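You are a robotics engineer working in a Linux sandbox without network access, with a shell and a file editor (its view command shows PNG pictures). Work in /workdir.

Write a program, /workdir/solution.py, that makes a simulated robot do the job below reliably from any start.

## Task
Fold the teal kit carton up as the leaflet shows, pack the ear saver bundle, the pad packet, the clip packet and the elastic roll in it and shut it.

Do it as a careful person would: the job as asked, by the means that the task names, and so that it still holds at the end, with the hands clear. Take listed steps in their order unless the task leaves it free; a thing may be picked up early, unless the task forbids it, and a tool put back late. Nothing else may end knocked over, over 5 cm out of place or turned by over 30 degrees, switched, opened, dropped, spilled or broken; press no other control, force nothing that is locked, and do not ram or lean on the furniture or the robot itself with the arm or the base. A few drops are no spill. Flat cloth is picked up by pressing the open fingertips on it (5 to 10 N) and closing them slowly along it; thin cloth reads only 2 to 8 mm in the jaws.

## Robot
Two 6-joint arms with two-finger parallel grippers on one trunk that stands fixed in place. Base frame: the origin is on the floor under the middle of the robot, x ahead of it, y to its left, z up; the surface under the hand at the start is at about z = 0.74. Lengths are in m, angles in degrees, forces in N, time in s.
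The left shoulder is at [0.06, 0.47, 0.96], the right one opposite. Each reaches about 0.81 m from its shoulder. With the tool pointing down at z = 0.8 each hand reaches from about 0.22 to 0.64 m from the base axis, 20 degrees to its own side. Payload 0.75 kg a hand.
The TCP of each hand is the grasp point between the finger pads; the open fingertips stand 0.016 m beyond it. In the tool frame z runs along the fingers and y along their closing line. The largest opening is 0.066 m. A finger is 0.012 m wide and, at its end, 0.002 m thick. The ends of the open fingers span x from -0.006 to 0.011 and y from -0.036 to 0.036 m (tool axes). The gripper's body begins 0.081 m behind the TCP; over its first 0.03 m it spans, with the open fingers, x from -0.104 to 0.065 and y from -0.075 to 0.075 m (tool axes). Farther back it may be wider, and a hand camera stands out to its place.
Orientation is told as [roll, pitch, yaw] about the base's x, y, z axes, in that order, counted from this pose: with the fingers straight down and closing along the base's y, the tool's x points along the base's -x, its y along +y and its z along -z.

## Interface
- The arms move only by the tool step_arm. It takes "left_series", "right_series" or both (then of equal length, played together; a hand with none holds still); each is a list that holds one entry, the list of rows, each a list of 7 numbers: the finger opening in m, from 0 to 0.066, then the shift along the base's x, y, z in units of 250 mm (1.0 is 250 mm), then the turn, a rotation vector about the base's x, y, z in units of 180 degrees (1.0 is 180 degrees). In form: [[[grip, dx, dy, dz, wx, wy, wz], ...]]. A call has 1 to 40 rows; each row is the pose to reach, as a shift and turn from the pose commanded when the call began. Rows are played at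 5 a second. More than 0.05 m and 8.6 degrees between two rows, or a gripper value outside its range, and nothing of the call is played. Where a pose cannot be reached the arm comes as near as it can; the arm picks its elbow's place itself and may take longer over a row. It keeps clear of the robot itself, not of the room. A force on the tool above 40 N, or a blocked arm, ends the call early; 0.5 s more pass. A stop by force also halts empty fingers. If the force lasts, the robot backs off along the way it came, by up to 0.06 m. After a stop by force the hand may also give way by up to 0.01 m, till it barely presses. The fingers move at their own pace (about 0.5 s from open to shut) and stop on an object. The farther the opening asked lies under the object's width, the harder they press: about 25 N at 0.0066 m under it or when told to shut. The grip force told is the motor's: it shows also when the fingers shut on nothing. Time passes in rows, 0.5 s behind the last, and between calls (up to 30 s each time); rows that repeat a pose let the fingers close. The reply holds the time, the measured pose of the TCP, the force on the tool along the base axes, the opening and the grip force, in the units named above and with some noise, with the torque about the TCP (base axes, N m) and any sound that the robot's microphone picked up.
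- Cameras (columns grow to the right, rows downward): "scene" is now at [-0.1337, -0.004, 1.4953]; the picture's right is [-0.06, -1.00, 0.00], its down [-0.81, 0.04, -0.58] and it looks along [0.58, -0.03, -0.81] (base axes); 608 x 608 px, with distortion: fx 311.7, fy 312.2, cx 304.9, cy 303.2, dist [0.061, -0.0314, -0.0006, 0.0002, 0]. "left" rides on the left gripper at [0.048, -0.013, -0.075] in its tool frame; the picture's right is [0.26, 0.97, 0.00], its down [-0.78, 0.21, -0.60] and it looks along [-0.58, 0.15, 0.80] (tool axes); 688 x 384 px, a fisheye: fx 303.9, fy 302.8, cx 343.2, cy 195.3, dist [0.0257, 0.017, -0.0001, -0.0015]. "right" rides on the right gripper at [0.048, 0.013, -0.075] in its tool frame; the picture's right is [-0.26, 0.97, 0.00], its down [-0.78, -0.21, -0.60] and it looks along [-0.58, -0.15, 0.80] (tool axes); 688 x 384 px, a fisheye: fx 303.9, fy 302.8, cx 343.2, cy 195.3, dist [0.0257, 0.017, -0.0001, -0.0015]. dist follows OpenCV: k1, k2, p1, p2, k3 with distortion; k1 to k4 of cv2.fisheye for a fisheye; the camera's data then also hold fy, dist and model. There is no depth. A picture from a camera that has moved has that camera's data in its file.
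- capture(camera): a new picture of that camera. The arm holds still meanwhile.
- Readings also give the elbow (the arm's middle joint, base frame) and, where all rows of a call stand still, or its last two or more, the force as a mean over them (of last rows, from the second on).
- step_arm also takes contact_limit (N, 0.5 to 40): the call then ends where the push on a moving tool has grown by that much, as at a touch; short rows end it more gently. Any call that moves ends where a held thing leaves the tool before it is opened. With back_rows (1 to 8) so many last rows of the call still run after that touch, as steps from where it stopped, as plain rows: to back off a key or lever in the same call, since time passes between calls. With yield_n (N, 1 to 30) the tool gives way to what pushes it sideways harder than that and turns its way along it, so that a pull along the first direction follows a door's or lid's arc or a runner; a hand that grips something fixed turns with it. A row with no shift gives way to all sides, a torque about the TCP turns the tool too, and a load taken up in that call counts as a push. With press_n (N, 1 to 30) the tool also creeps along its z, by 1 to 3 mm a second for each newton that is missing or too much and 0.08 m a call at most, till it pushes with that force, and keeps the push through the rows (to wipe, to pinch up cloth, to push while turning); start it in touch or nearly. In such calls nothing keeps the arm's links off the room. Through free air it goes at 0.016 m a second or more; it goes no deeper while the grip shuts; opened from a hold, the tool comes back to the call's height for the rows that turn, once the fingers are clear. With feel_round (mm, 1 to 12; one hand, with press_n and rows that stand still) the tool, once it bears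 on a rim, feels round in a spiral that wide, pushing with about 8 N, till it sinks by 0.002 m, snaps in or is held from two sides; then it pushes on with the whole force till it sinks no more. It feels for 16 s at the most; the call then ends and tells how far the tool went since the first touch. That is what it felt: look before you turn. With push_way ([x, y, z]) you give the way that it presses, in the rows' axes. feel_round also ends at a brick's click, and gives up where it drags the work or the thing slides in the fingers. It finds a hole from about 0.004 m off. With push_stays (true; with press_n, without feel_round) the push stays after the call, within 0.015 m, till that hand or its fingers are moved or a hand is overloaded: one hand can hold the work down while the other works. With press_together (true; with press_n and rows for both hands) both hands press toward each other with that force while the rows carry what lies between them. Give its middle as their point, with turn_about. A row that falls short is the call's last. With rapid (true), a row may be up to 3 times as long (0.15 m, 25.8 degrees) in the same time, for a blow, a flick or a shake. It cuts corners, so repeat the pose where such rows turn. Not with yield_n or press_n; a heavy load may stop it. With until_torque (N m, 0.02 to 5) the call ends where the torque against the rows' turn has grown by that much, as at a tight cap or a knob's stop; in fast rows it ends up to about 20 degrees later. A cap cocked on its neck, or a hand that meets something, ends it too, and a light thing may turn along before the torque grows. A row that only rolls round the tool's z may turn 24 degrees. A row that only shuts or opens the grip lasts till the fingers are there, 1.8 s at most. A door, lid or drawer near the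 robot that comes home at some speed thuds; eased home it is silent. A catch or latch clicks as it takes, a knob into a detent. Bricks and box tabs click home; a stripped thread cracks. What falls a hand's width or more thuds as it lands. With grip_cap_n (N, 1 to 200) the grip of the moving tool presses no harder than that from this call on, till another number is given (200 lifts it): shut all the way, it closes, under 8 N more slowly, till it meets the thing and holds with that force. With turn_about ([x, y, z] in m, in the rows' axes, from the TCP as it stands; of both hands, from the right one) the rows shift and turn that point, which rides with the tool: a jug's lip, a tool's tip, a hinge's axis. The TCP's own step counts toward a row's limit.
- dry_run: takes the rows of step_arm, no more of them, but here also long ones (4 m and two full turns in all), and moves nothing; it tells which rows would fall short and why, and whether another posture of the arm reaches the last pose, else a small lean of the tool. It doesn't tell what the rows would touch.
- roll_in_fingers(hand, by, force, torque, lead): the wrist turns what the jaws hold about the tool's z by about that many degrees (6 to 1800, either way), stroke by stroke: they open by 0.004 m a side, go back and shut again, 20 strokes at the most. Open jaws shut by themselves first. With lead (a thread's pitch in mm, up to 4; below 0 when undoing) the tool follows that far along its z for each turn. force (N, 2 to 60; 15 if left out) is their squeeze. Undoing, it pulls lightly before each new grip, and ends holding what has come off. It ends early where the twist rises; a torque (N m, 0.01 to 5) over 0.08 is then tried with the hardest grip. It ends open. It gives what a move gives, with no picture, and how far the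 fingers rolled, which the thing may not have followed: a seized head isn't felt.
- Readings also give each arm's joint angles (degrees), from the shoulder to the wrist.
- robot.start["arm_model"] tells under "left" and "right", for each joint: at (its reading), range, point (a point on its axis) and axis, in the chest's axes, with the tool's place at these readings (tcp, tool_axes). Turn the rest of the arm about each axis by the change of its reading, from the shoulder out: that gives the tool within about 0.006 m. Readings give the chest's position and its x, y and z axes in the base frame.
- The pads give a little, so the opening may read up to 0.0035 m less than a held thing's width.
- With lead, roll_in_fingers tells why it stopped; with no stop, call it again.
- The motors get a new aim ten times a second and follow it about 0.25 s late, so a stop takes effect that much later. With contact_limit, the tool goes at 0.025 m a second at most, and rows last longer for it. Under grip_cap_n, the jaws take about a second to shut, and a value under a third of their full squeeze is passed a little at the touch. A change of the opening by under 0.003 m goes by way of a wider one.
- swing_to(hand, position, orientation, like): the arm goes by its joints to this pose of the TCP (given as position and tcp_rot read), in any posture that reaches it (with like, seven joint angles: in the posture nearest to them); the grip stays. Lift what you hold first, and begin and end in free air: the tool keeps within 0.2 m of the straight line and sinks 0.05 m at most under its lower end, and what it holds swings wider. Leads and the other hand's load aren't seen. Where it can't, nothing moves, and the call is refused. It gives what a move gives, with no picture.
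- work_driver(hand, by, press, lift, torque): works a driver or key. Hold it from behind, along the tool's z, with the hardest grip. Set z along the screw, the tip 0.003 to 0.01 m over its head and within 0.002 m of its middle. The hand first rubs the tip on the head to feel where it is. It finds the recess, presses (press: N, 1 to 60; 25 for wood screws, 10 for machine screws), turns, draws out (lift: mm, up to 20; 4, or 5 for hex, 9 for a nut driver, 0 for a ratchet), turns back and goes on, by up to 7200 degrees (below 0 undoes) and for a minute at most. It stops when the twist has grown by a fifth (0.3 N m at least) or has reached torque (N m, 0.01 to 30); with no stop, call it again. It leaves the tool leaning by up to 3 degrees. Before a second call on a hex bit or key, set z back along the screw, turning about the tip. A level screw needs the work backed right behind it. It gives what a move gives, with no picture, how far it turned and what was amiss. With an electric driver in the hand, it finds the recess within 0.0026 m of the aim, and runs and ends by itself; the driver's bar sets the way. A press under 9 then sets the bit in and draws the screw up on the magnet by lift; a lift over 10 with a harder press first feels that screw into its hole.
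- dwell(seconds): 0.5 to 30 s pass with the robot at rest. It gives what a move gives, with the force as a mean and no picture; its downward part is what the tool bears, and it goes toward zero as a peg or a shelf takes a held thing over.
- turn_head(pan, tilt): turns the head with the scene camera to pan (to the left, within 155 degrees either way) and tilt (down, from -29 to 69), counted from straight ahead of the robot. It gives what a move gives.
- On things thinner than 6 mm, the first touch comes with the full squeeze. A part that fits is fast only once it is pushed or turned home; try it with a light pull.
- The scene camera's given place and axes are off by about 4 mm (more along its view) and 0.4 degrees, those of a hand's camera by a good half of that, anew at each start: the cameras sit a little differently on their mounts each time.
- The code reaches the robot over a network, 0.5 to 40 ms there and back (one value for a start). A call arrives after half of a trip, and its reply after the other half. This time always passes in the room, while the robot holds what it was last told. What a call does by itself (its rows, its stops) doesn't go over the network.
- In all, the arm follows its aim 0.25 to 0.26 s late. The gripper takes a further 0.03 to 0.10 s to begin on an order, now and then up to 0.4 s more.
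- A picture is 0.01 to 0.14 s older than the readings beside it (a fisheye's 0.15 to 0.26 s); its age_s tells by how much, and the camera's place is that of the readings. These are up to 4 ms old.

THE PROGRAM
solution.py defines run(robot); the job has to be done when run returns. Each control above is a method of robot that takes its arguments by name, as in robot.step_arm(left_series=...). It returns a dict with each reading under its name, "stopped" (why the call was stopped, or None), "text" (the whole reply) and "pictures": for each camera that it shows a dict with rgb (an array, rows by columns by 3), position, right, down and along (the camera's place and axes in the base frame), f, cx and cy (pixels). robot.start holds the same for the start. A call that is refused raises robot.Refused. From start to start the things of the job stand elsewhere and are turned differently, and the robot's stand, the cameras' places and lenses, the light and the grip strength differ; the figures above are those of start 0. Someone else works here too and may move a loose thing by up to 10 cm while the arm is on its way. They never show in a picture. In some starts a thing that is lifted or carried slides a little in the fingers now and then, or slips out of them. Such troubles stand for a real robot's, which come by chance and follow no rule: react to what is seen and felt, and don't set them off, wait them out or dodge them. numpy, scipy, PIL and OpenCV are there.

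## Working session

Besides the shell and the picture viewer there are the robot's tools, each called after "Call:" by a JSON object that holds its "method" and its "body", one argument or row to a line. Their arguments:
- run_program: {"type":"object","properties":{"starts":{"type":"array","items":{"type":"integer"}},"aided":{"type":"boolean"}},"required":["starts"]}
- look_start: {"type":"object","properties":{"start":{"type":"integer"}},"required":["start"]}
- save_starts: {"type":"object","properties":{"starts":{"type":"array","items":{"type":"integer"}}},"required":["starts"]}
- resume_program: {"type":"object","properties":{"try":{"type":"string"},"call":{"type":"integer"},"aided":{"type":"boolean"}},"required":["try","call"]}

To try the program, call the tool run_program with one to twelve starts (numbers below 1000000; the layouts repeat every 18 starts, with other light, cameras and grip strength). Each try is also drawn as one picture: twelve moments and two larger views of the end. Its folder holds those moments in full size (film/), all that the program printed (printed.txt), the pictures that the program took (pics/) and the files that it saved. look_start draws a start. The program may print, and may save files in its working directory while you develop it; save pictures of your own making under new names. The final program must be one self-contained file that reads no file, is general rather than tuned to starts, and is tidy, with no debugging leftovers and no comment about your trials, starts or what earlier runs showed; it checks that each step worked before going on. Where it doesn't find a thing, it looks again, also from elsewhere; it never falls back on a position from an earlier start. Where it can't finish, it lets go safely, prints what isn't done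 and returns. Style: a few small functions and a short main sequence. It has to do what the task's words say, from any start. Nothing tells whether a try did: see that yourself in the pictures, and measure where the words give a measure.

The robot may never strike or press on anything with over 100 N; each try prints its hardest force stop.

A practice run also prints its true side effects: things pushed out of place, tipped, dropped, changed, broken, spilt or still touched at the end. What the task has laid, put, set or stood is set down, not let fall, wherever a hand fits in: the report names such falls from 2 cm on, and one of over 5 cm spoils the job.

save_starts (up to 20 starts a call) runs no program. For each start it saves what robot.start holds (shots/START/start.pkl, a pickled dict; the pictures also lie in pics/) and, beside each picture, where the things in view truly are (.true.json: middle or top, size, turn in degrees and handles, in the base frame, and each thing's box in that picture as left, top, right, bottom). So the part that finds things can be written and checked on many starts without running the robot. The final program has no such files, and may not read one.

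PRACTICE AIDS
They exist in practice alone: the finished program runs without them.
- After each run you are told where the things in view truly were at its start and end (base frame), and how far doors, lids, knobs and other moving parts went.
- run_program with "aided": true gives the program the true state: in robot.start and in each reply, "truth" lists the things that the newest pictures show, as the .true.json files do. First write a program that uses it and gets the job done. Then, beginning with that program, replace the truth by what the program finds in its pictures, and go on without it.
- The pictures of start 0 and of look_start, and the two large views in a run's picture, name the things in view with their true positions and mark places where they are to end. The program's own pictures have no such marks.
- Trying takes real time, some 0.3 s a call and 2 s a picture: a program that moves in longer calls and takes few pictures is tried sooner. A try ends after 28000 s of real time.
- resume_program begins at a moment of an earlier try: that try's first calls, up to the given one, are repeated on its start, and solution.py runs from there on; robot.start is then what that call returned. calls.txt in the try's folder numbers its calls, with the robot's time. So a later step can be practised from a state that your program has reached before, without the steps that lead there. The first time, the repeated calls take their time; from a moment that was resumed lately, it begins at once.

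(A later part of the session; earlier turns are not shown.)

```bash
cd /workdir; cat src/d_bench.py src/f_pack.py src/g_main.py src/x_debug.py; cat mk.py; cat ex.py
```

```text
# ---------------------------------------------------------------- the bench

# Poses to view the blank from: shift in cm, then heading, forward lean and sideways lean in degrees.
TOURS = {'left': [(5, -5, 7, -135, 0, -30), (-5, 5, 13, -135, 25, -30), (0, 0, 13, -90, 0, -30),
                  (0, 0, 7, -90, 25, 30), (-5, -5, 13, 0, 0, 30), (0, 0, 13, 45, -25, 30)],
         'right': [(0, -9, 7, -90, 25, 0), (0, 9, 7, -45, -25, -30), (5, -9, 7, 0, -25, -30),
                   (-5, 9, 7, 0, 25, 30), (-5, 9, 7, 90, 25, 0), (5, 0, 7, 90, 0, 30)]}


class Bench:
    """The robot and what it knows of the things on the table."""

    def __init__(self, robot):
        self.robot = robot
        self.hands = self.left, self.right = Hand(robot, 'left'), Hand(robot, 'right')
        self.left.other, self.right.other = self.right, self.left
        self.cameras = {None: Camera('scene'), **{hand: Camera(hand.side, hand) for hand in self.hands}}
        self.carton = self.overview = self.clutter = None
        self.parts = {}

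    def view(self, hand=None):
        camera = self.cameras[hand]
        return View(camera, self.robot.capture(camera=camera.name)['pictures'][camera.name])

    def stand_by(self, *hands):
        """Takes the hands up and out of the scene camera's way."""
        for hand in hands or self.hands:
            hand.go(Aim([0.3, 0.85 * SHOULDER[hand.side][1], TABLE + 0.21], leaning(X, 0), 0.066), step=0.04, swing=8)

    def locate(self, hand, *doubtful):
        """Finds the carton anew with the scene camera and that hand's; returns how far off it was thought to be."""
        for turns in (range(-24, 25, 4), range(-90, 91, 4)):
            found = find_carton(self.carton, [self.view(), self.view(hand)], doubtful, turns)
            if found:
                report(self, found, doubtful)  # DEBUG
                off, self.carton = found.distance(self.carton), found
                return off
            self.stand_by(hand)
        raise Failed('the carton is not to be seen')

    def survey(self, along=0.05, *doubtful):
        """Finds the carton with the right hand over it, and follows it if it is not where it was."""
        for _ in range(4):
            self.right.go(Aim(self.carton.at(0, along, 0.13), leaning(-self.carton.axes[:, 1], 0), 0.066))
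            if self.locate(self.right, *doubtful) < 0.025:
                return self.carton
        raise Failed('the carton does not lie still')

    def find(self, kind):
        """Finds a part of the kit, from the head or else from the left hand at several places."""
        part = find_part(kind, self.view(), 0.3)
        for x, y in [(0.3, 0.2), (0.3, 0.04), (0.44, 0.08)]:
            if not part:
                self.left.go(Aim([x, y, TABLE + 0.19], leaning(X, -20), 0.066))
                part = find_part(kind, self.view(self.left), 0.3)
        if not part:
            raise Failed(f'the {kind.name} is not to be seen')
        self.parts[kind.name] = part
        report_part(self, part)  # DEBUG


def get_bearings(bench):
    """Finds the blank and learns, from views all round it, where the hands and the cameras truly are."""
    bench.left.take_stock()
    bench.stand_by()
    for pan in (-15, 15, 0):
        views = [bench.view()]
        carton = find_carton(Carton(0.4, -0.2), views, turns=range(-90, 91, 4))
        if not carton:
            bench.robot.turn_head(pan=pan, tilt=54)
            continue
        x, y, _ = carton.origin
        for hand, spot in zip(bench.hands, [(0.35, np.clip(y + 0.2, 0.04, 0.1)), np.clip((x, y), (0.36, -0.26), (0.42, -0.2))]):
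            for *shift, heading, lean, roll in TOURS[hand.side]:
                axes = leaning(toward(X, Y, heading), lean) @ turn(X, roll)
                hand.go(Aim(np.r_[spot, TABLE] + np.divide(shift, 100), axes, 0.066), step=0.04, swing=8)
                views.append(bench.view(hand))
            bench.stand_by(hand)
        bench.carton = fit(carton, views, [70, 50, 35, 25, 18, 12, 8, 5, 3, 3],
                           [(0.003, 0.004)] + [(0.015, 0.06)] * (len(views) - 1), 0.001)
        again = find_carton(carton, [bench.view()])
        if again and again.distance(carton) < 0.003 and calibrate(bench.cameras.values(), views) < 4:
            return
    raise Failed('no steady view of the blank')


def survey_table(bench):
    """Finds the parts of the kit and charts everything else that stands on the table."""
    view = bench.overview = bench.view()
    bench.carton = find_carton(bench.carton, [view]) or bench.carton
    for kind in KIT:
        bench.find(kind)
    known = drawn(view.cast(outline) for thing in [bench.carton, *bench.parts.values()] for outline in thing.outlines())
    known |= GRID[..., 0] < view.cast(DECK)[0]
    bench.clutter = widened(ndimage.binary_opening(~view.colours['wood'] & ~widened(known, 0.012), iterations=2), 0.005)


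# ---------------------------------------------------------------- moving the parts

SQUARE = np.stack(np.meshgrid(np.linspace(-0.5, 0.5, 11), np.linspace(-0.5, 0.5, 9), 0), -1).reshape(-1, 3)
HAND_CORNERS = np.array([(x, y * side, -z) for side in (-1, 1) for x, y, z in [
    (22, 50, 50), (-22, 50, 50), (22, 62, 75), (-22, 62, 75), (25, 78, 97), (-25, 78, 97),
    (45, 55, 90), (66, 25, 86), (-65, 40, 97), (-104, 20, 97)]]) / 1000
Room = namedtuple('Room', 'hand outside wish floor leans', defaults=(0.0, (0, 10, -12, 20, 30, -24, 40)))


def crowding(chart, part, places, margin, fingers=True):
    """How much of a map's marks the part would cover at each place, with a margin and the fingers at its sides."""
    points = SQUARE * (part.length + 2 * margin, part.width + 2 * margin, 0)
    if fingers:
        points = np.r_[points, SQUARE * (5 * margin, part.width + 0.016 + 3.3 * margin, 0)]
    return marked(chart, places[..., None, :] + points @ turn(UP, part.yaw).T).mean(-1)


def others(bench, part):
    return drawn(other.outlines()[0] for other in bench.parts.values() if other.name != part.name)


def has_room(bench, places, corners):
    """Whether the hand stays clear of the robot's deck and of clutter, which may stand wherever the overview shows any."""
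    points = places[..., None, :] + corners
    on_deck = (points[..., 0] < DECK[0]) & (points[..., 2] < DECK[2])
    return ~(on_deck | marked(bench.clutter, points) & marked(bench.clutter, bench.overview.cast(points))).any(-1)


def grip_on(part, lean, roll=0.0):
    """The hand across the part, heading along its yaw."""
    gap = min(0.066, part.width + 0.02)
    height = 0.005 + abs(np.radians(roll)) * gap / 2.4
    return Aim(part.middle + UP * height, leaning(toward(X, Y, part.yaw), lean) @ turn(X, roll), gap)


def best_grip(bench, hand, part, lean):
    """The part, turned as that hand best takes it at that lean, and the hand's sideways lean; or None."""
    crowd, costs, most = others(bench, part), {}, np.degrees(0.008 / part.width)
    for turned in part.symmetries():
        for roll in np.array([0, -1, 1, -1.5, 1.5]) * most:
            grip = grip_on(turned, lean, roll)
            if has_room(bench, grip.tip, HAND_CORNERS @ grip.axes.T):
                costs[turned, roll] = (abs(grip.joints(hand.side)[5]) + 10 * abs(roll) + 15000 * turned.width
                                       + 2000 * crowding(crowd, turned, part.middle, 0.008))
    return next(((turned, roll) for turned, roll in sorted(costs, key=costs.get) if hand.can_reach(grip_on(turned, lean, roll))), None)


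def best_place(bench, part, lean, room):
    """The part as it would lie at the best free place in the room, or None."""
    stride = 1 if room.floor else 2
    places = np.pad(GRID[::stride, ::stride][~room.outside[::stride, ::stride]], [(0, 0), (0, 1)], constant_values=TABLE)
    crowd, costs = others(bench, part) | bench.clutter, {}
    for yaw in np.arange(-30, 136, 15) * (-1 if room.hand is bench.left else 1):
        turned = part._replace(yaw=yaw)
        free = places[has_room(bench, places, HAND_CORNERS * (1.15, 1.15, 1) @ grip_on(turned, lean).axes.T)]
        free = free[crowding(room.outside, turned, free, 0.01) == 0]
        free = free[crowding(crowd, turned, free, 0.001 if room.floor else 0.005) == 0]
        cost = np.linalg.norm(free - room.wish.middle, axis=1) + crowding(crowd, turned, free, 0.008) / 4
        for (x, y, _), value in zip(free, cost + 0.08 * abs(np.sin(np.radians(yaw - room.wish.yaw)))):
            costs[turned._replace(x=x, y=y)] = value
    return next((placed for placed in sorted(costs, key=costs.get) if room.hand.can_reach(grip_on(placed, lean))), None)


def plan_move(bench, parts, rooms):
    """The first move that can be made of one of these parts into one of these rooms."""
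    for part, room in ((part, room(bench, part)) for part in parts for room in rooms):
        for lean in room.leans:
            grip = best_grip(bench, room.hand, part, lean)
            placed = grip and best_place(bench, grip[0], lean, room)
            if placed:
                return room.hand, *grip, lean, placed, room.floor
    raise Failed(f'there is no way to move the {parts[0].name}')


def move(bench, hand, part, roll, lean, placed, floor):
    """Looks at the part from close by, takes it and sets it down as planned; afterwards the bench knows where it lies."""
    say('move', part.name, hand.side, 'yaw %.0f roll %.0f lean %d to %.3f %.3f %d' % (part.yaw, roll, lean, *placed[4:]))  # DEBUG
    if abs(hand.other.aim.tip[1]) < 0.35:
        bench.stand_by(hand.other)
    hand.go(grip_on(part, lean, roll).moved(UP * 0.075).but(gap=0.066))
    seen = find_part(part, bench.view(hand), 0.06)
    report_part(bench, seen)  # DEBUG
    if seen and np.linalg.norm(seen.middle - part.middle) < 0.015 and abs(seen.yaw - part.yaw) < 15:
        grip, high = grip_on(seen, lean, roll), UP * (0.068 if floor else 0.032)
        goal = grip_on(placed, lean).but(tip=placed.middle + UP * (grip.tip[2] - TABLE + floor))
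        hand.go(grip.moved(UP * 0.03), grip, step=0.012)
        rep(hand, 'at part')  # DEBUG
        if abs(hand.shut(16) - part.width) < 0.012:
            hand.go(*[aim.but(gap=0.0) for aim in (grip.moved(high), goal.moved(high))], step=0.018)
        rep(hand, 'carried')  # DEBUG
        if abs(hand.width - part.width) < 0.012:
            hand.go(goal.but(gap=0.0), step=0.01)
            seen = placed
        hand.open(min(0.066, max(hand.width, part.width) + 0.01))
        hand.go(hand.aim.moved(UP * 0.06), hand.aim.moved(UP * 0.075).but(gap=0.066))
        seen = find_part(seen, bench.view(hand), 0.06)
        report_part(bench, seen)  # DEBUG
    if seen:
        bench.parts[part.name] = seen
    else:
        bench.stand_by(hand)
        bench.find(part)


def halfway(bench, part):
    """The table between the hands."""
    return Room(bench.right, ~drawn([rectangle(0.26, 0.22) + (0.35, 0.1, 0)]), part._replace(x=0.32, y=0.1, yaw=90))


def aside(bench, part):
    """The table to the left of where the carton is folded."""
    x, y = np.moveaxis(GRID, -1, 0)
    free = (y > np.where(abs(x - 0.37) < 0.035, 0.135, 0.105)) & (y < 0.4) & (x < 0.62)
    return Room(bench.left, ~free, part._replace(x=np.clip(part.x, 0.28, 0.48), y=0.16, yaw=90))


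def inside(bench, part):
    carton, (across, along, yaw) = bench.carton, SLOTS[part.name]
    x, y, _ = carton.at(across, along, 0)
    floor = drawn([carton.origin + rectangle(2 * SIDE - CARD, 2 * SIDE - 2 * CARD) @ carton.axes.T])
    return Room(bench.left, ~floor, part._replace(x=x, y=y, yaw=carton.yaw + yaw), CARD, (12, 18, 0))


def make_room(bench):
    """Moves those parts aside that lie where the carton is to be folded."""
    for _ in range(16):
        waiting = [part for part in bench.parts.values() if crowding(aside(bench, part).outside, part, part.middle, 0.005)]
        if not waiting:
            return bench.stand_by(bench.left)
        waiting.sort(key=lambda part: -np.linalg.norm(part.middle - SHOULDER['left']))
        move(bench, *plan_move(bench, waiting, (aside, halfway)))
    raise Failed('the parts could not be moved aside')


def pack(bench):
    for _ in range(20):
        waiting = [part for part in bench.parts.values() if crowding(inside(bench, part).outside, part, part.middle, 0.005, False)]
        if not waiting:
            return
        move(bench, *plan_move(bench, waiting, (inside, aside, halfway)))
        bench.locate(bench.left)
    raise Failed('the parts could not be put in')


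# ---------------------------------------------------------------- the job

STEPS = [('find the blank', get_bearings), ('find the parts', survey_table), ('make room', make_room),
         ('fold the sides', fold_sides), ('fold the ears', fold_ears), ('roll the front wall', roll_front_wall),
         ('lock its tabs', lock_tabs), ('raise the back wall', raise_back_wall), ('fold the wings and the flap', fold_wings_and_flap),
         ('pack the parts', pack), ('shut the lid', shut_lid)]


def let_go(bench):
    for hand in bench.hands:
        with suppress(Failed, bench.robot.Refused):
            hand.take_stock()
            hand.open(min(0.066, hand.width + 0.02))
            hand.go(hand.aim.moved(-hand.aim.axes[:, 2] * 0.1))


def run(robot):
    bench = Bench(robot)
    for done, (_, step) in enumerate(STEPS):
        try:
            step(bench)
        except (Failed, robot.Refused) as trouble:
            let_go(bench)
            print(f'Stopped: {trouble}. Not done: {", ".join(name for name, _ in STEPS[done:])}.')
            return
    print('The carton is folded, packed and shut.')

import pickle, time, base64, zlib, traceback
LOG=[]; SEEN={}; TRUE={}; STATES={}; BASE=0; FIRST=0; STOP=99; STATE=None; EXTRA=None
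OUT=open('out.txt','w') if __name__!='dry' else None
def say(*a): print(*a,file=OUT,flush=True)
NM={('side',1):'right side',('side',-1):'left side',('wing',1):'right lid wing',('wing',-1):'left lid wing','front':'front wall','top':'wall top','inner':'inner wall','back':'back wall','lid':'lid','flap':'lid flap',**{('ear',s,e):f'{a} {b} ear' for s,a in((1,'right'),(-1,'left')) for e,b in((1,'back'),(-1,'front'))}}
def short(n): return ''.join(w[0] for w in n.split())
def note(r): TRUE.update({t['name'].replace('teal kit carton','').strip():t for t in r.get('truth',[])})
class Spy:
    def __init__(s,robot): s.r=robot; s.start=robot.start; s.Refused=robot.Refused; note(s.start)
    def __getattr__(s,n):
        def f(**k):
            r=getattr(s.r,n)(**k); LOG.append((n,k,r)); note(r)
            if 'heard' in r: say('   SOUND',BASE+len(LOG),r['heard'])
            return r
        return f
def angs():
    T=TRUE; s=''
    for n,t in T.items():
        if 'now' in t and abs(t['now']-SEEN.get(n,0))>1.4: SEEN[n]=t['now']; s+=short(n)+'=%.0f '%t['now']
    if '' in T:
        c=np.r_[np.array(T['']['centre'])*1000,T['']['yaw']%360,T['']['tilt']]
        if abs(c-SEEN.get('C',0)).max()>1.8: SEEN['C']=c; s+='C%.0f,%.0f,%.0f/%.0f/%.0f'%tuple(c)
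    return s
def rep(h,tag=''):
    say(BASE+len(LOG),tag,h.side[0],'e%.0f,%.0f,%.0f'%tuple(h.error().round(3)*1000+0),'F%d'%h.reply[h.side+'_contact_force'][2],'g%.1f/%.0f'%(h.width*1000,h.reply[h.side+'_grip_force']),angs())
def report(b,c,doubtful=()):
    s='%d see %.0f,%.0f/%.1f'%(BASE+len(LOG),*c.origin[:2]*1000,c.yaw); LOG[-1][2]['belief']=[(*x.origin[:2],x.yaw,x.folds) for x in (b.carton,c)],doubtful
    if '' in TRUE: s+=' err %.0f,%.0f/%.1f'%(*(c.origin-TRUE['']['centre'])[:2]*1000,c.yaw-TRUE['']['yaw']%360)
    for k,n in NM.items():
        t=TRUE.get(n,{}).get('now')
        if k in doubtful or abs(c.folds[k]-(b.carton.folds[k] if t is None else t))>6: s+=' %s=%.0f'%(short(n),c.folds[k])+('' if t is None else '(%.0f)'%t)
    say(s)
def report_part(b,p):
    if not p: return say('  part not seen')
    t=TRUE.get(p.name); say('  ',p.name[:4],'%.0f,%.0f/%.0f s%.2f'%(p.x*1000,p.y*1000,p.yaw,search.score),'err %.0f,%.0f/%.0f z%.0f'%(*(p.middle-t['centre'])[:2]*1000,0 if p.round else (p.yaw-t['yaw']+90)%180-90,t['centre'][2]*1000-740) if t else '')
def state(b):
    c=b.carton
    return dict(off=[h.offsets for h in b.hands],aims=[vars(h.aim) for h in b.hands],err=[k.error for k in b.cameras.values()],carton=c and (*c.origin[:2],c.yaw,c.folds),parts={k:tuple(p) for k,p in b.parts.items()},clutter=b.clutter,eye=b.overview and b.overview.pose,clicks=b.left.clicks)
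def restore(b,s):
    for h,o in zip(b.hands,s['off']): h.offsets=o
    for k,e in zip(b.cameras.values(),s['err']): k.error=e
    b.carton=Carton(*s['carton']); b.parts={k:Part(*p) for k,p in s['parts'].items()}; b.clutter=s['clutter']; b.left.clicks=s['clicks']
    b.overview=View.__new__(View); b.overview.pose=s['eye']
    b.left.take_stock()
    for h,a in zip(b.hands,s['aims']): h.aim=h.aim.but(gap=a['gap'],squeeze=a['squeeze'])
def mark(b,name):
    b.left.reply=b.right.reply=b.robot.dwell(seconds=0.5); STATES[name]=BASE+len(LOG),state(b); say('== mark',name,'call',BASE+len(LOG),'t',b.left.reply['clock'],angs())
def run(robot):
    b=Bench(Spy(robot))
    try:
        if STATE: restore(b,pickle.loads(zlib.decompress(base64.b64decode(STATE))))
        for i,(name,step) in enumerate(STEPS):
            if FIRST<=i<STOP: step(b); mark(b,i+1)
        if EXTRA: EXTRA(b)
    except Failed as e: say('FAILED',e)
    except Exception: say(traceback.format_exc())
    finally: pickle.dump((robot.start,LOG),open('log.pkl','wb')); pickle.dump({**STATES,'end':(0,state(b))},open('states.pkl','wb'))
"""mk.py final | mk.py stop [run first [extra.py]]"""
import sys,glob,pickle,base64,zlib
src=''.join(open(f).read().rstrip('\n')+'\n' for f in sorted(glob.glob('src/[a-g]_*.py')))
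if sys.argv[1]=='final':
    src=''.join(l for l in src.splitlines(True) if '# DEBUG' not in l)
else:
    src+=open('src/x_debug.py').read()+'STOP=%s\n'%sys.argv[1]
    if len(sys.argv)>2:
        d=sorted(glob.glob('runs/*'))[-1] if sys.argv[2]=='-' else glob.glob('runs/'+sys.argv[2]+'*')[0]
        key=int(sys.argv[3]) if sys.argv[3].isdigit() else sys.argv[3]
        call,s=pickle.load(open(d+'/states.pkl','rb'))[key]
        src+='FIRST=%s; BASE=%d; STATE=%r\n'%(key if isinstance(key,int) else 99,call,base64.b64encode(zlib.compress(pickle.dumps(s))).decode())
        print('resume',d[5:],call)
    if len(sys.argv)>4: src+=open(sys.argv[4]).read()
compile(src,'s','exec'); open('solution.py','w').write(src)
def hold_side(b,side):
    c=b.carton; r=b.right
    grip = Aim(c.at(SIDE*side, 0.03, 0.008), leaning(-c.axes[:, 1], 20), 0.04)
    r.go(grip.moved(UP * 0.07), grip); r.shut(); r.go(r.aim.but(push=-UP*10,axes=turn(c.axes[:,1],-2*side)@grip.axes)); rep(r,'side')
def EXTRA(b):
    left=b.left
    carton=b.carton
    b.right.rise(); hold_side(b,FAR)
    for stage in [
        (96, 30, 45, 0, 0), (85, 48, 45, 0, 0), (60, 55, 45, 0, 0), (32, 70, 45, 20, 0), (12, 74, 45, 50, 0), (10, 58, 45, 62, 0),
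        (-4, 66, 45, 62, 0), (-19, 74, 45, 62, 0), (-34, 79, 45, 62, 5), (-41, 79, 45, 62, 10), (-41, 60, 30, 51, 15), (-41, 48, 20, 46, 15),
        (-37, 35, 10, 39, 15), (-29, 25, 3, 31, 15), (-20, 18, 0, 22, 15), (-14, 14, 0, 16, 15)]:
        left.go(astride_front(carton,*stage),step=0.008,swing=4,cap=27); rep(left,str(stage[:2]))
    left.go(front_grip(carton).moved(UP*0.005), step=0.004, wait=3, cap=200)
    rep(left, 'pinch')
    mark(b,'pinch')
    b.right.open(0.04); b.right.rise(0.07); rep(b.right,'off'); hold_side(b,NEAR)
    left.go(astride_front(carton,-12,13,0,15,15)); rep(left,'again')
    left.go(front_grip(carton).moved(UP*0.005), step=0.004, wait=3, cap=200)
    rep(left, 'pinch')
    for lean in (-12,0,-12,0):
        if left.clicks<2 or lean==0:
            left.go(front_grip(carton, 12, lean), swing=3); rep(left, 'shear %d'%lean)
```

```bash
cd /workdir; cat src/b_kit.py src/c_see.py; cat runs/085*/out.txt | grep -v " see " | cut -c1-260; cat lg.py sc.py tp.py
```

```text
# ---------------------------------------------------------------- the kit

def rectangle(length, width):
    return np.array([(1, 1, 0), (-1, 1, 0), (-1, -1, 0), (1, -1, 0)]) * (length / 2, width / 2, 0)


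class Part(namedtuple('Part', 'name colour length width x y yaw', defaults=(0.42, 0.1, 0.0))):
    HEIGHT = 0.021

    @property
    def middle(self):
        return np.array([self.x, self.y, TABLE])

    @property
    def round(self):
        return self.length == self.width

    def changed(self, x, y, yaw):
        return self._replace(x=self.x + x, y=self.y + y, yaw=self.yaw + yaw)

    def symmetries(self):
        """The same part, told with each yaw along which the hand can take it."""
        across = self._replace(length=self.width, width=self.length, yaw=self.yaw + 90)
        return [part.changed(0, 0, yaw) for part in (self, across) if part.width < 0.06
                for yaw in range(0, 360, 20 if self.round else 180)]

    def outlines(self):
        foot = rectangle(self.length, self.width)
        if self.round:
            foot = np.array([toward(X, Y, angle) for angle in range(0, 360, 20)]) * self.width / 2
        foot = foot @ turn(UP, self.yaw).T + self.middle
        return [np.r_[foot, foot + UP * self.HEIGHT]]


KIT = [Part('ear saver bundle', 'purple', 0.12, 0.024), Part('pad packet', 'yellow', 0.08, 0.048),
       Part('clip packet', 'green', 0.056, 0.04), Part('elastic roll', 'black', 0.05, 0.05)]
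SLOTS = {'ear saver bundle': (0, -0.05, 0), 'pad packet': (-0.04, 0.018, 90),
         'clip packet': (0.042, 0.054, 90), 'elastic roll': (0.04, -0.006, 90)}


# ---------------------------------------------------------------- seeing

CELL = 0.0025
GRID = np.stack(np.meshgrid(np.arange(0, 0.8, CELL), np.arange(-0.9, 0.54, CELL), indexing='ij'), -1)


def frame(place, axes):
    return np.r_[np.c_[axes, place], [[0, 0, 0, 1]]]


def nudge(change):
    return frame(change[:3], Rotation.from_rotvec(change[3:]).as_matrix())


def drawn(outlines):
    """A map of the table that is true inside these outlines."""
    chart = np.zeros(GRID.shape[:2], np.uint8)
    for outline in outlines:
        cells = (np.asarray(outline)[:, :2] - GRID[0, 0])[:, ::-1] / CELL
        cv2.fillConvexPoly(chart, cv2.convexHull(np.round(cells * 16).astype(np.int32)), 1, shift=4)
    return chart > 0


def widened(chart, margin):
    return cv2.dilate(chart.astype(np.uint8), cv2.getStructuringElement(cv2.MORPH_ELLIPSE, (1 + 2 * round(margin / CELL),) * 2)) > 0


def marked(chart, points):
    cells = np.clip(np.round((points[..., :2] - GRID[0, 0]) / CELL), 0, np.subtract(chart.shape, 1)).astype(int)
    return chart[cells[..., 0], cells[..., 1]]


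def tealness(rgb):
    return (np.minimum(rgb[..., 1], rgb[..., 2]) - rgb[..., 0]) / (rgb.sum(-1) + 30)


class Camera:
    def __init__(self, name, hand=None):
        self.name, self.hand, self.error = name, hand, np.zeros(6)


class View:
    """A picture, the place of its camera and the edges of the teal faces in it."""

    def __init__(self, camera, picture):
        self.camera, self.picture, self.rgb = camera, picture, picture['rgb'].astype(np.float32)
        self.mount = frame(picture['position'], np.transpose([picture[k] for k in ('right', 'down', 'along')]))
        if camera.hand:
            self.joints, self.gap = camera.hand.read_joints(), camera.hand.width
            self.mount = np.linalg.inv(frame(*forward(camera.name, self.joints))) @ self.mount
        self.pose = self.reckoned_pose()
        self.certainty = np.zeros((6, 6))

    def reckoned_pose(self):
        hand, pose = self.camera.hand, self.mount @ nudge(self.camera.error)
        return frame(*forward(hand.side, self.joints + hand.offsets)) @ pose if hand else pose

    def project(self, points, pose=None):
        pose, lens, k = self.pose if pose is None else pose, self.picture, self.picture['dist']
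        x, y, z = np.moveaxis((points - pose[:3, 3]) @ pose[:3, :3], -1, 0)
        if lens['model'] == 'fisheye':
            radius = np.hypot(x, y) + 1e-12
            angle = np.arctan2(radius, z)
            u, v = np.array([x, y]) / radius * angle * np.polyval([*k[::-1], 1], np.minimum(angle, 1.6) ** 2)
        else:
            x, y = x / z, y / z
            r2 = x * x + y * y
            scale = np.polyval([k[4], k[1], k[0], 1], r2) + 2 * k[2] * y + 2 * k[3] * x
            u, v = x * scale + k[3] * r2, y * scale + k[2] * r2
        return np.stack([lens['cx'] + lens['f'] * u, lens['cy'] + lens['fy'] * v], -1)

    @cached_property
    def colours(self):
        """Maps of the table that tell where each colour shows, judged against the colour of the wood."""
        r, g, b = np.moveaxis(self.rgb, -1, 0) / (self.rgb.sum(-1) + 30)
        wood = np.median(self.rgb[(abs(r - b - 0.17) < 0.09) & (abs(g - b - 0.09) < 0.06) & (r + g + b > 0.88)], 0)
        pixels = self.project(np.dstack([GRID, np.full(GRID.shape[:2], TABLE)])).astype(np.float32)
        picture = np.where(self.fingers()[..., None], np.nan, self.rgb / wood * (0.41, 0.34, 0.25))
        chart = cv2.remap(picture, pixels, None, cv2.INTER_LINEAR, borderValue=(np.nan,) * 3)
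        light = chart.sum(-1)
        r, g, b = np.moveaxis(chart, -1, 0) / np.maximum(light, 0.45)
        return {'wood': (abs(r - b - 0.185) < 0.075) & (abs(g - b - 0.1) < 0.055) & (light > 0.45),
                'teal': (b - r > 0.08) & (abs(g - b) < 0.06),
                'purple': (b - g > 0.05) & (r > g),
                'yellow': np.where(abs(r - g - 0.07) < 0.07, np.clip(((g - b - 0.1) * light) / 0.1, 0, 1), 0),
                'green': (g - r > 0.04) & (g - b > 0.06),
                'black': (light < 0.5) & (np.ptp([r, g, b], axis=0) < 0.13)}

    def cast(self, points):
        """Where the points show in those maps."""
        eye = self.pose[:3, 3]
        return eye + (points - eye) * (TABLE - eye[2]) / (points[..., 2:] - eye[2])

    def fingers(self):
        mask = np.zeros(self.rgb.shape[:2], np.uint8)
        for side in (-1, 1) if self.camera.hand else ():
            slices = [self.project(np.array([(0.002 + x * (0.009 + 0.2 * back), side * (self.gap / 2 + y), TCP_TO_TIP - back)
                                             for x in (-1, 1) for y in (-0.001, 0.004 + 0.6 * back)]), self.mount)
                      for back in np.linspace(0, 0.08, 6)]
            for pair in zip(slices, slices[1:]):
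                cv2.fillConvexPoly(mask, cv2.convexHull(np.vstack(pair).astype(np.int32)), 1)
        return cv2.dilate(mask, np.ones((21, 21))) > 0

    @cached_property
    def edges(self):
        """Pixels where teal borders on table, paper or a cut edge, and the direction out of the teal at each."""
        smooth = cv2.GaussianBlur(self.rgb, (0, 0), 0.7)
        warmth = self.rgb[..., 0] - self.rgb[..., 1:].mean(-1)
        slope = np.dstack([ndimage.gaussian_filter(warmth, 1.1, order) for order in ((0, 1), (1, 0))])
        steep = np.linalg.norm(slope, axis=-1)
        rows, columns = np.nonzero((steep > 4) & ~self.fingers())
        pixels, out = np.c_[columns, rows], slope[rows, columns] / steep[rows, columns, None]

        def probe(image, distance):
            return ndimage.map_coordinates(image, (pixels + out * distance).T[::-1], order=1)

        before, peak, after = (probe(steep, d) for d in (-1, 0, 1))
        teal, red = tealness(smooth), probe(smooth[..., 0], 2.5) / np.percentile(smooth[..., 0], 90)
        good = ((peak > before) & (peak >= after) & (probe(teal, -2.5) > 0.08) & (probe(teal, 2.5) < 0.02)
                & ((red > 0.6) | (red > 0.25) & (probe(teal, 2.5) < -0.1)))
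        shift = (after - before)[good] / (2 * (2 * peak - before - after)[good])
        return pixels[good] + out[good] * shift[:, None], out[good]

    def match(self, carton, reach):
        """Pairs edge pixels with rim points within reach; gives these, their normals in the picture and the misses."""
        index, points, outward = carton.edges_seen_from(self.pose[:3, 3])
        pixels = self.project(points)
        face = carton.frames[0][RIM.panel[index], :, 2]
        along, out = (self.project(points + way * 1e-4) - pixels for way in (np.cross(face, outward), outward))
        normals = along[:, ::-1] * (1, -1) / (np.linalg.norm(along, axis=1, keepdims=True) + 1e-12)
        normals *= np.sign((normals * out).sum(1, keepdims=True))
        seen, seen_out = self.edges
        distance, k = cKDTree(np.c_[pixels, normals * (6 + reach)]).query(np.c_[seen, seen_out * (6 + reach)])
        near = distance < reach + (5 if self.camera.hand else 2)
        k = k[near]
        return index[k], points[k], normals[k], ((seen[near] - pixels[k]) * normals[k]).sum(1)


def fit(carton, views, reaches, slack, give):
    """Moves the carton, its folds and the cameras until the rim lies on the edges seen.

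    slack tells for each view, in m and radians, and give for the folds, in degrees, how far off they may have been.
    """
    count = len(PANELS) + 2
    spread = np.concatenate([[0.05, 0.05, 15], np.broadcast_to(give, count - 3), np.repeat(slack, 3)])
    total = np.zeros(len(spread))
    for reach in reaches:
        normal, pull = np.diag(spread ** -2), -total / spread ** 2
        for i, view in enumerate(views):
            within = reach if view.camera.hand else max(1.5, reach / 5)
            index, points, normals, misses = view.match(carton, within)
            pixels, axes, eye = view.project(points), view.pose[:3, :3], view.pose[:3, 3]
            slopes = np.stack([((view.project(points + way * 1e-5) - pixels) * normals).sum(1) / 1e-5 for way in np.eye(3)], 1)
            own = slice(count + 6 * i, count + 6 * i + 6)
            rates = np.zeros((len(misses), len(spread)))
            rates[:, :count] = carton.rates(index, points, slopes)
            rates[:, own] = -np.c_[slopes @ axes, np.cross(points - eye, slopes) @ axes]
            weighted = rates.T * np.clip(1 - (misses / within) ** 2, 0, 1) ** 2 / within ** 2
            normal, pull, view.certainty = normal + weighted @ rates, pull + weighted @ misses, weighted[own] @ rates[:, own]
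        step = np.linalg.solve(normal, pull)
        total, carton = total + step, carton.changed(*step[:count])
        for view, change in zip(views, step[count:].reshape(-1, 6)):
            view.pose = view.pose @ nudge(change)
    return carton


def search(thing, view, evidence, turns, rim=0):
    """Slides and turns a thing's shape over a map of evidence for it, which counts against it in a rim of so many cells.

    Returns the thing where it fits best, or None if it fits nowhere.
    """
    spectrum, best = np.fft.rfft2(cv2.GaussianBlur(evidence * 1.0, (0, 0), 1)), (0.0,)
    for yaw in turns:
        shape = drawn(view.cast(outline) for outline in thing.changed(0, 0, yaw).outlines())
        template = np.fft.rfft2(2.0 * shape - widened(shape, rim * CELL)).conj() / shape.sum()
        scores = np.fft.fftshift(np.fft.irfft2(spectrum * template, shape.shape))
        shift = (np.unravel_index(scores.argmax(), shape.shape) - np.array(shape.shape) // 2) * CELL
        best = max(best, (scores.max(), *shift, yaw))
    search.score = best[0]  # DEBUG
    return thing.changed(*best[1:]) if best[0] > 0.18 else None


def agreement(carton, views):
    """How much of the edges seen the carton's rim explains."""
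    total = 0.0
    for view in views:
        _, points, _, misses = view.match(carton, 12 if view.camera.hand else 2)
        size = np.linalg.norm(points - view.pose[:3, 3], axis=1) / view.picture['f']
        total += np.clip(1 - (misses * size / 0.004) ** 2, 0, 1) @ size
    return total


def refold(carton, views, name):
    """The carton with one panel folded as far as explains the views best."""
    return max([carton] + [carton.folded({name: angle}) for angle in range(-30, 121, 6)],
               key=lambda c: agreement(c, views) + 0.012 * (c is carton))


def calibrate(cameras, views):
    """Finds the joints' offsets and the cameras' mounting errors from views fitted to the carton at rest.

    Returns how badly a typical view then agrees with its fit, in standard errors.
    """
    hands = [camera.hand for camera in cameras if camera.hand]
    spreads = ([np.repeat((0.003, 0.005) if camera.hand else (0.006, 0.008), 3) for camera in cameras]
               + [np.array([1.0, 1.0, 1.0, 2.0, 2.0, 2.0])] * len(hands) + [np.array([0.1, 0.1, 0, 0, 0, 0.1])])
    floor = np.diag(np.repeat((0.0003, 0.0015), 3) ** 2)
    weights = [np.linalg.inv(np.linalg.cholesky(np.linalg.inv(view.certainty + np.eye(6)) + floor)) for view in views]

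    def misses(values):
        parts = iter(values.reshape(-1, 6) * spreads)
        for camera in cameras:
            camera.error = next(parts)
        for hand in hands:
            hand.offsets = next(parts)
        result, shift = [values], nudge(next(parts))
        for view, weight in zip(views, weights):
            miss = np.linalg.inv(shift @ view.pose) @ view.reckoned_pose()
            result.append(weight @ np.r_[miss[:3, 3], (miss - miss.T)[[2, 0, 1], [1, 2, 0]] / 2])
        return np.concatenate(result)

    values = least_squares(misses, np.zeros(6 * len(spreads)), loss='soft_l1', f_scale=2, max_nfev=25).x
    say('cal', np.linalg.norm(misses(values)[len(values):].reshape(-1, 6), axis=1).round(1), *[h.offsets.round(1) for h in hands])  # DEBUG
    return np.median(np.linalg.norm(misses(values)[len(values):].reshape(-1, 6), axis=1))


def find_carton(expected, views, doubtful=(), turns=range(-24, 25, 4)):
    """The carton as the views show it, or None; the first view is the scene camera's."""
    carton = search(expected, views[0], 1.0 * views[0].colours['teal'] - views[0].colours['wood'], turns)
    if carton is None:
        return None
    slack = [(0.0007, 0.002) if view.camera.hand else (0.0015, 0.001) for view in views]
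    carton = fit(carton, views[:1], [25, 15, 10], slack[:1], 0.5)
    carton = fit(carton, views, [14, 9], slack, 0.5)
    for name in doubtful:
        carton = refold(carton, views, name)
    return fit(carton, views, [12, 8, 5, 4, 3, 3], slack, [8 if name in doubtful else 3 for name in list(PANELS)[1:]])


def find_part(expected, view, within):
    """The part as the view shows it within that distance of where it is expected, or None."""
    near = np.linalg.norm(GRID - expected.middle[:2], axis=-1) < within + expected.length
    evidence = view.colours[expected.colour] * near
    coarse, fine, rim = ([0], [0], 7) if expected.round else (range(-84, 85, 12), range(-16, 17, 2), 4)
    part = search(expected, view, evidence, coarse, rim)
    return part and search(part, view, evidence, fine, rim)
233 side r e0,0,1 F7 g1.8/33 rbe=91 lbe=93 rs=86 ls=92 rfe=81 lfe=80 C379,-126,741/180/0
234 (96, 30) l e0,1,-1 F-1 g0.0/0 
235 (85, 48) l e0,0,-1 F-2 g0.0/0 
236 (60, 55) l e0,0,0 F-1 g0.0/0 
237 (32, 70) l e0,1,-1 F0 g20.0/0 
238 (12, 74) l e-1,0,0 F0 g49.9/0 
239 (10, 58) l e0,0,1 F0 g61.9/0 
240 (-4, 66) l e0,0,-1 F-1 g61.9/0 
241 (-19, 74) l e0,1,-1 F0 g61.9/0 
242 (-34, 79) l e0,1,-1 F-3 g61.9/0 
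243 (-41, 79) l e0,0,-1 F-2 g61.9/0 
244 (-41, 60) l e1,2,0 F0 g51.2/0 
245 (-41, 48) l e0,0,0 F-1 g46.3/0 
246 (-37, 35) l e0,1,0 F-1 g39.3/0 
247 (-29, 25) l e0,0,2 F0 g31.2/0 
248 (-20, 18) l e0,1,1 F-1 g22.1/0 
249 (-14, 14) l e0,-1,1 F-2 g16.1/0 
250 pinch l e0,0,-3 F-3 g0.0/25 
== mark pinch call 251 t 463.4 
253 off r e0,-1,-2 F-3 g39.8/0 ls=85 
256 side r e0,-1,1 F10 g1.8/33 rs=92 
257 again l e0,0,0 F0 g15.1/0 
258 pinch l e0,0,0 F-2 g0.0/25 
259 shear -12 l e0,2,-5 F3 g0.0/26 rfe=84 
260 shear 0 l e0,7,-4 F10 g0.0/26 rfe=79 
261 shear -12 l e0,2,-5 F4 g0.0/26 rfe=84 
262 shear 0 l e0,7,-3 F10 g0.0/26 rfe=79 
import pickle,sys,glob
d=sorted(glob.glob('runs/*'))[-1] if len(sys.argv)<2 or sys.argv[1]=='-' else glob.glob('runs/'+sys.argv[1]+'*')[0]
a,b=(int(sys.argv[2]),int(sys.argv[3])) if len(sys.argv)>3 else (1,999)
s,L=pickle.load(open(d+'/log.pkl','rb'))
for i,(n,k,r) in enumerate(L,1):
    if n!='capture' and a<=i<=b:
        print(i,n,r['clock'],{a:r[a] for a in r if not a.startswith(('left','right','chest','head','clock','text','truth','pictures','stop'))},' '.join('%s=%.1f'%(''.join(w[0] for w in t['name'].split()[3:]),t['now']) for t in sorted(r.get('truth',[]),key=lambda t:t['name']) if 'now' in t))
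import sys,glob,cv2,numpy as np
"""python3 sc.py run|- cam cols x0 y0 x1 y1 scale [first last]: montage of a run's pictures"""
d=sorted(glob.glob('runs/*'))[-1] if sys.argv[1]=='-' else glob.glob('runs/'+sys.argv[1]+'*')[0]
cam=sys.argv[2]; cols,x0,y0,x1,y1=map(int,sys.argv[3:8]); s=float(sys.argv[8])
F=sorted(glob.glob(d+'/film/*.png' if cam=='film' else d+'/pics/*_%s.png'%cam))
if len(sys.argv)>9: F=F[int(sys.argv[9]):int(sys.argv[10]) or None]
I=[]
for f in F:
    im=cv2.imread(f)
    if cam in('left','right'): im=im[::-1,::-1]
    im=cv2.resize((((im[y0:y1,x0:x1]/255.)**.7)*255).astype('uint8'),None,fx=s,fy=s,interpolation=cv2.INTER_CUBIC if s>1 else cv2.INTER_AREA); cv2.putText(im,f.split('/')[-1][:-4],(5,15),0,0.5,(0,0,255),1); I.append(im)
while len(I)%cols: I.append(I[0]*0)
cv2.imwrite('pics/a.png',np.vstack([np.hstack(I[i:i+cols]) for i in range(0,len(I),cols)]))
"""tp.py run side a b : fingertips in the true carton frame"""
import pickle,sys,glob
src=''.join(open(f).read() for f in sorted(glob.glob('src/[a-b]_*.py'))); exec(''.join(l for l in src.splitlines(True) if '# DEBUG' not in l))
d=sorted(glob.glob('runs/*'))[-1] if sys.argv[1]=='-' else glob.glob('runs/'+sys.argv[1]+'*')[0]
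s,L=pickle.load(open(d+'/log.pkl','rb')); st=pickle.load(open(d+'/states.pkl','rb'))['end'][1]
h=Hand.__new__(Hand); h.side=sys.argv[2]; h.offsets=st['off'][h.side=='right']; c=None
for i,(n,k,r) in enumerate(L,1):
    if 'belief' in r: c=Carton(*r['belief'][0][1])
    if n!='capture' and n!='dry_run' and int(sys.argv[3])<=i<=int(sys.argv[4]):
        h.reply=r; a=h.here()
        print(i,n,*[((a.point(f,h.width)-c.origin)@c.axes*1000).round(1) for f in(-1,1)],r[h.side+'_contact_force'],h.width)
```

```bash
cd /workdir; ls start0/pics pics | head -50; ls runs/083*; ls runs/083*/film; cat runs/083*/out.txt | grep -v " see " | cut -c1-200; cat runs/084*/out.txt | grep -v " see " | cut -c1-200
```

```text
pics:
a.png
b.png
lay.png
m0.png
m1.png
m2.png
t.png

start0/pics:
000_left.json
000_left.png
000_right.json
000_right.png
000_scene.json
000_scene.png
calls.txt
film
film.png
log.pkl
out.txt
pics
printed.txt
solution.py
states.pkl
00_393s.png
01_393s.png
02_402s.png
03_402s.png
04_417s.png
05_417s.png
06_439s.png
07_439s.png
08_462s.png
09_462s.png
10_486s.png
11_486s.png
219 under l e5,5,-2 F-1 g0.0/0 rfe=81 lbe=93 rbe=91 ls=83 rs=83 lfe=80 C380,-119,756/179/7
226 hold r e-1,0,0 F17 g0.0/26 wt=2 fw=4 rs=87 iw=2 C379,-123,741/180/0
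== mark under call 227 t 424.4 
228 (96, 30) l e0,7,-7 F-4 g0.0/0 wt=7 fw=7 iw=7 
229 (82, 56) l e1,5,-3 F-1 g0.0/0 wt=18 fw=16 iw=14 
230 (58, 78) l e1,2,-2 F-2 g0.0/0 wt=27 fw=33 iw=12 
231 (30, 90) l e2,2,1 F0 g29.9/0 rfe=84 wt=21 fw=57 rs=84 iw=7 lfe=82 
232 (0, 94) l e2,1,3 F1 g61.9/0 rfe=87 ls=81 wt=19 fw=77 lfe=87 
233 (-20, 92) l e1,1,2 F0 g61.9/0 rfe=90 fw=89 lfe=90 
234 (-36, 86) l e2,3,-1 F0 g59.8/0 rfe=113 wt=32 fw=93 iw=12 lfe=106 
235 (-44, 72) l e2,2,0 F0 g55.6/0 rfe=112 wt=55 C379,-125,741/179/0
236 (-46, 58) l e3,1,6 F5 g49.7/0 rfe=108 wt=53 rs=83 iw=30 
237 (-45, 44) l e3,1,13 F15 g44.5/0 rfe=101 ls=84 wt=44 iw=53 lfe=104 
STOP 5 stopped in row 5 (left hand): the force on the tool passed its limit at 40 N (th
242 (-37, 30) l e-2,1,-2 F11 g36.9/2 rfe=89 ls=85 wt=48 fw=88 rs=85 iw=94 lfe=89 
STOP 4 stopped in row 4 (left hand): the held thing left the tool; the commanded pose i
247 (-26, 18) l e-3,0,-4 F7 g26.3/2 ls=87 wt=51 rs=87 iw=112 
248 (-17, 10) l e-4,-3,-1 F1 g18.5/1 wt=53 fw=90 iw=118 
249 pinch l e-3,-5,1 F0 g8.1/33 wt=58 iw=121 
250 again l e-4,-3,0 F-4 g17.7/2 wt=54 
251 pinch l e-4,-4,1 F-1 g8.1/33 wt=58 
254 drawn l e0,-2,1 F2 g8.1/33 wt=60 iw=120 C386,-19,742/181/0
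255 shear -10 9 l e0,-2,1 F4 g9.9/33 C386,-17,742/181/0
256 shear -15 14 l e-1,-2,1 F6 g13.5/33 wt=62 iw=118 
257 shear -20 18 l e0,-2,2 F7 g16.6/32 bw=2 C386,-17,745/181/2
258 shear -25 23 l e0,-3,2 F7 g20.0/33 
259 shear -30 28 l e1,-3,2 F8 g23.7/33 wt=60 iw=120 
260 shear -15 14 l e-2,-1,-2 F4 g14.8/30 bw=0 C385,-16,742/181/0
261 shear 0 0 l e-2,3,-2 F7 g8.1/34 
262 shear -15 14 l e0,-2,3 F9 g12.5/32 bw=2 C386,-16,745/180/2
263 shear -30 27 l e1,-4,3 F7 g23.4/33 C386,-18,746/180/2
264 shear 0 1 l e-2,3,-2 F8 g8.1/32 bw=-0 C385,-15,742/181/0
231 (96, 30) l e0,7,-7 F-2 g0.0/0 iw=7 wt=8 rbe=91 lbe=93 fw=6 rs=87 ls=83 rfe=81 lfe=80 C379,-124,741/180/0
232 (82, 56) l e1,4,-4 F-2 g0.0/0 iw=14 wt=23 fw=13 
233 (58, 78) l e2,1,-1 F-2 g0.0/0 iw=12 wt=29 fw=32 
234 (30, 88) l e2,2,1 F-1 g29.9/0 iw=8 wt=24 fw=56 rs=84 rfe=84 lfe=82 
235 (0, 88) l e2,1,3 F1 g61.6/0 iw=6 wt=20 fw=78 ls=81 rfe=87 lfe=87 
236 (-20, 84) l e2,1,2 F0 g57.7/0 fw=91 rfe=92 lfe=93 
237 (-22, 72) l e2,-1,7 F2 g45.8/0 iw=10 wt=29 rfe=99 lfe=96 
238 (-18, 60) l e2,-3,14 F6 g35.1/2 wt=32 rs=83 rfe=104 lfe=100 
239 (-18, 55) l e3,-2,14 F12 g32.0/3 wt=38 
240 (-42, 60) l e6,2,7 F4 g52.8/0 iw=12 wt=59 fw=93 rfe=117 lfe=109 C379,-126,741/179/0
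241 (-40, 44) l e6,1,17 F12 g44.2/0 iw=39 wt=50 ls=83 rfe=105 lfe=107 
242 (-32, 30) l e6,-7,28 F17 g36.1/0 iw=43 wt=54 fw=91 rs=84 ls=85 rfe=103 
STOP 4 stopped in row 4 (left hand): the force on the tool passed its limit at 40 N (th
247 (-23, 18) l e1,-4,7 F10 g26.5/3 iw=99 wt=58 fw=89 rs=87 ls=87 rfe=89 lfe=89 
STOP 4 stopped in row 4 (left hand): the held thing left the tool; the commanded pose i
252 (-15, 10) l e-3,0,-2 F5 g17.9/2 iw=119 fw=90 
253 pinch l e-4,-4,-1 F0 g8.6/16 wt=59 
254 pinch l e-4,-4,-1 F0 g8.6/16 
255 open l e-4,-4,-1 F-3 g13.0/2 
256 open l e-5,-4,-1 F0 g20.0/1 iw=117 wt=55 
257 open l e-5,-5,-1 F0 g40.3/1 iw=110 wt=50 
260 10 l e-1,1,2 F8 g0.0/16 iw=80 wt=36 fw=48 rfe=84 lfe=83 
261 15 l e-1,1,1 F12 g0.0/16 
262 20 l e-1,2,0 F18 g0.0/17 fw=46 
263 25 l e-1,5,-1 F22 g0.0/17 wt=39 fw=43 
264 30 l e0,7,-2 F23 g0.0/16 fw=40 
265 34 l e0,7,-3 F30 g0.0/16 wt=41 
266 up l e1,1,-2 F-3 g0.0/16 iw=70 wt=32 fw=44 ls=84 lfe=81 
```

View /workdir/start0/pics/000_scene.png

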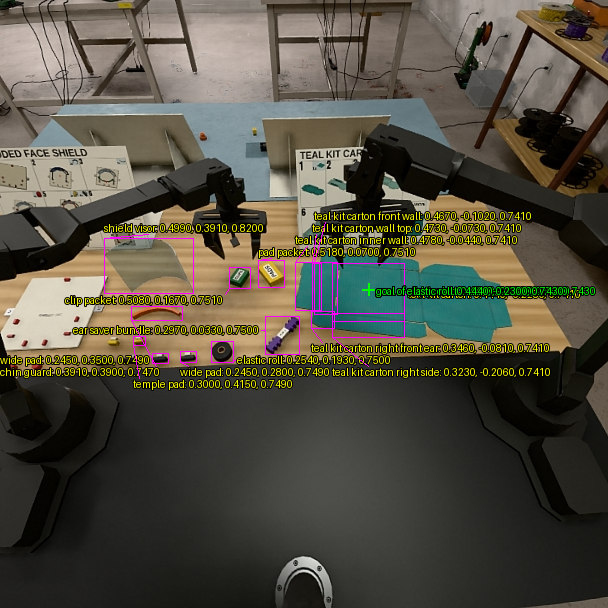

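```bash
cd /workdir; for r in 036 037 038 039 040 080 081 082; do echo "== $r"; cat runs/$r*/out.txt | grep -v " see " | grep -E "wt=|iw=|SOUND" | cut -c1-150; done
```

```text
== 036
5  r e1,-1,0 F0,2,18 g0.0/23 iw=110 fw=90 wt=70 rfe=90 lfe=90 rbe=70 lbe=60 ls=90 rs=90 C373,-129,741/182/0
== 037
8 top pressed l e-2,2,-0 F8,-13,21 g0.0/22 wt=70 iw=108 fw=90 rfe=90 rs=90 ls=90 lbe=60 C373,-130,742/182/0
36 over r e-7,-2,-4 F-4,0,12 g0.0/20 llw=6 iw=106 C370,-116,742/173/0
== 038
7 pinch l e-0,-1,-1 F-1,1,1 g8.4/29 rfe=90 fw=90 iw=110 wt=70 rbe=69 lbe=60 ls=90 rs=90 lfe=90 C373,-131,742/182/0
15 free l e-1,-0,-2 F4,-10,-3 g30.0/1 iw=88 fw=88 wt=69 l=2 C370,-118,797/182/11
23 pinch -0.5 r e-0,-1,0 F6,-3,14 g41.5/2 wt=59 iw=70 fw=82 l=5 C371,-118,767/181/10
28 11 r e-0,-1,1 F1,-2,17 g39.1/12 lf=11 iw=69 
29 top r e-1,-1,-0 F8,1,13 g34.6/0 lf=0 wt=58 fw=80 C371,-119,764/181/10
31 pinch -0.2 r e-1,-6,-0 F1,-8,14 g46.3/9 wt=54 iw=65 fw=75 C372,-125,759/181/8
== 039
5 lean 0 l e0,0,1 F4,-8,9 g8.2/29 fw=90 iw=110 wt=71 rfe=90 lfe=90 rbe=70 lbe=60 ls=90 rs=90 C373,-130,741/182/0
6 lean -4 l e-2,1,-0 F-6,13,8 g8.6/29 iw=105 wt=75 C371,-128,741/182/0
7 lean -8 l e-1,-0,-1 F-11,23,7 g9.6/29 iw=103 wt=78 C371,-128,742/182/0
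9 lean -16 l e-0,-2,-1 F3,-8,7 g12.2/29 wt=79 C372,-128,742/182/1
   SOUND 10 heard click, click
10 lean 0 l e-1,2,-1 F1,-2,13 g8.4/29 iw=101 C372,-128,742/182/0
== 040
13 top pressed l e-1,1,-0 F10,-24,30 g0.0/0 wt=86 iw=93 fw=90 rfe=90 rs=90 ls=90 C372,-128,742/182/0
== 080
226 hold r e-1,0,0 F15 g0.0/25 wt=2 fw=5 rs=87 iw=2 C380,-123,741/180/0
227 rolled l e-3,-3,1 F1 g17.9/1 rfe=90 ls=88 wt=68 fw=89 rs=88 iw=103 lfe=90 C381,-125,741/180/0
228 pinch l e-3,-4,1 F-1 g8.1/32 wt=70 iw=110 
235 shear l e-1,-4,-1 F2 g11.4/33 wt=73 iw=108 
236 back l e-1,-1,0 F7 g8.1/33 wt=70 iw=110 
237 shear l e-1,-4,-3 F4 g11.7/33 wt=73 iw=107 
238 back l e-2,-1,-2 F10 g8.1/33 wt=71 iw=109 
== 081
226 hold r e-1,0,0 F16 g0.0/26 wt=2 fw=5 rs=87 iw=2 C380,-123,741/180/0
227 rolled l e-1,-8,24 F18 g26.8/22 rfe=90 ls=85 wt=38 fw=89 rs=85 iw=108 lfe=90 
228 pinch l e1,-5,21 F15 g8.3/32 ls=88 wt=55 fw=91 rs=88 iw=123 C382,-125,741/179/0
231 drawn l e3,-14,21 F14 g8.1/31 bw=-2 wt=60 iw=120 C385,-32,746/180/3
233 open l e3,-7,12 F3 g12.7/3 bw=-0 wt=52 C385,-22,741/180/0
234 open l e3,-6,12 F0 g20.3/1 wt=50 iw=114 C385,-19,742/180/0
235 open l e3,-7,12 F0 g40.3/0 wt=46 fw=88 iw=104 
240 10 l e0,0,2 F9 g0.0/12 rfe=84 wt=36 fw=49 iw=82 lfe=84 C381,-16,742/180/0
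243 25 l e0,0,1 F20 g0.0/11 iw=83 
246 up l e1,0,-1 F0 g0.0/12 rfe=84 bw=-0 ls=85 wt=33 iw=71 lfe=83 C378,-9,742/181/0
== 082
== mark under call 213 t 407.0 rs=88 fw=3 wt=2 iw=2 C362,-123,743/181/1
216 (96, 30) l e-2,6,-7 F-2 g0.0/0 fw=8 wt=7 iw=7 
218 (85, 48) l e-1,5,-5 F-2 g0.0/0 fw=11 wt=19 iw=14 
220 (60, 52) l e2,6,-2 F0 g0.0/0 fw=13 wt=44 iw=12 
222 (42, 48) l e3,3,0 F0 g0.0/0 wt=75 
224 (30, 46) l e3,4,-1 F0 g0.0/0 wt=94 
226 (28, 62) l e2,2,-3 F-4 g19.8/0 wt=92 iw=8 
228 (8, 74) l e2,3,-1 F1 g50.2/1 fw=9 wt=81 iw=5 
230 (-10, 77) l e2,3,-1 F1 g60.3/1 wt=103 iw=8 
232 (-26, 75) l e3,2,0 F1 g58.8/1 wt=128 lfe=85 rfe=85 
234 (-42, 72) l e3,1,2 F-1 g53.8/0 fw=7 wt=138 lfe=90 rfe=90 
236 (-46, 58) l e0,1,-2 F0 g49.7/0 fw=2 wt=142 
238 (-45, 44) l e-4,8,-13 F1 g44.5/0 fw=-0 wt=153 lfe=94 rfe=95 
240 (-37, 30) l e-4,5,-10 F2 g35.6/0 rs=87 wt=158 lfe=97 rfe=99 
242 (-26, 18) l e-4,2,-2 F3 g26.3/0 iw=11 lfe=101 rfe=104 
244 (-17, 8) l e-3,-1,0 F1 g17.9/0 ls=78 wt=154 iw=25 lfe=109 rfe=111 
```

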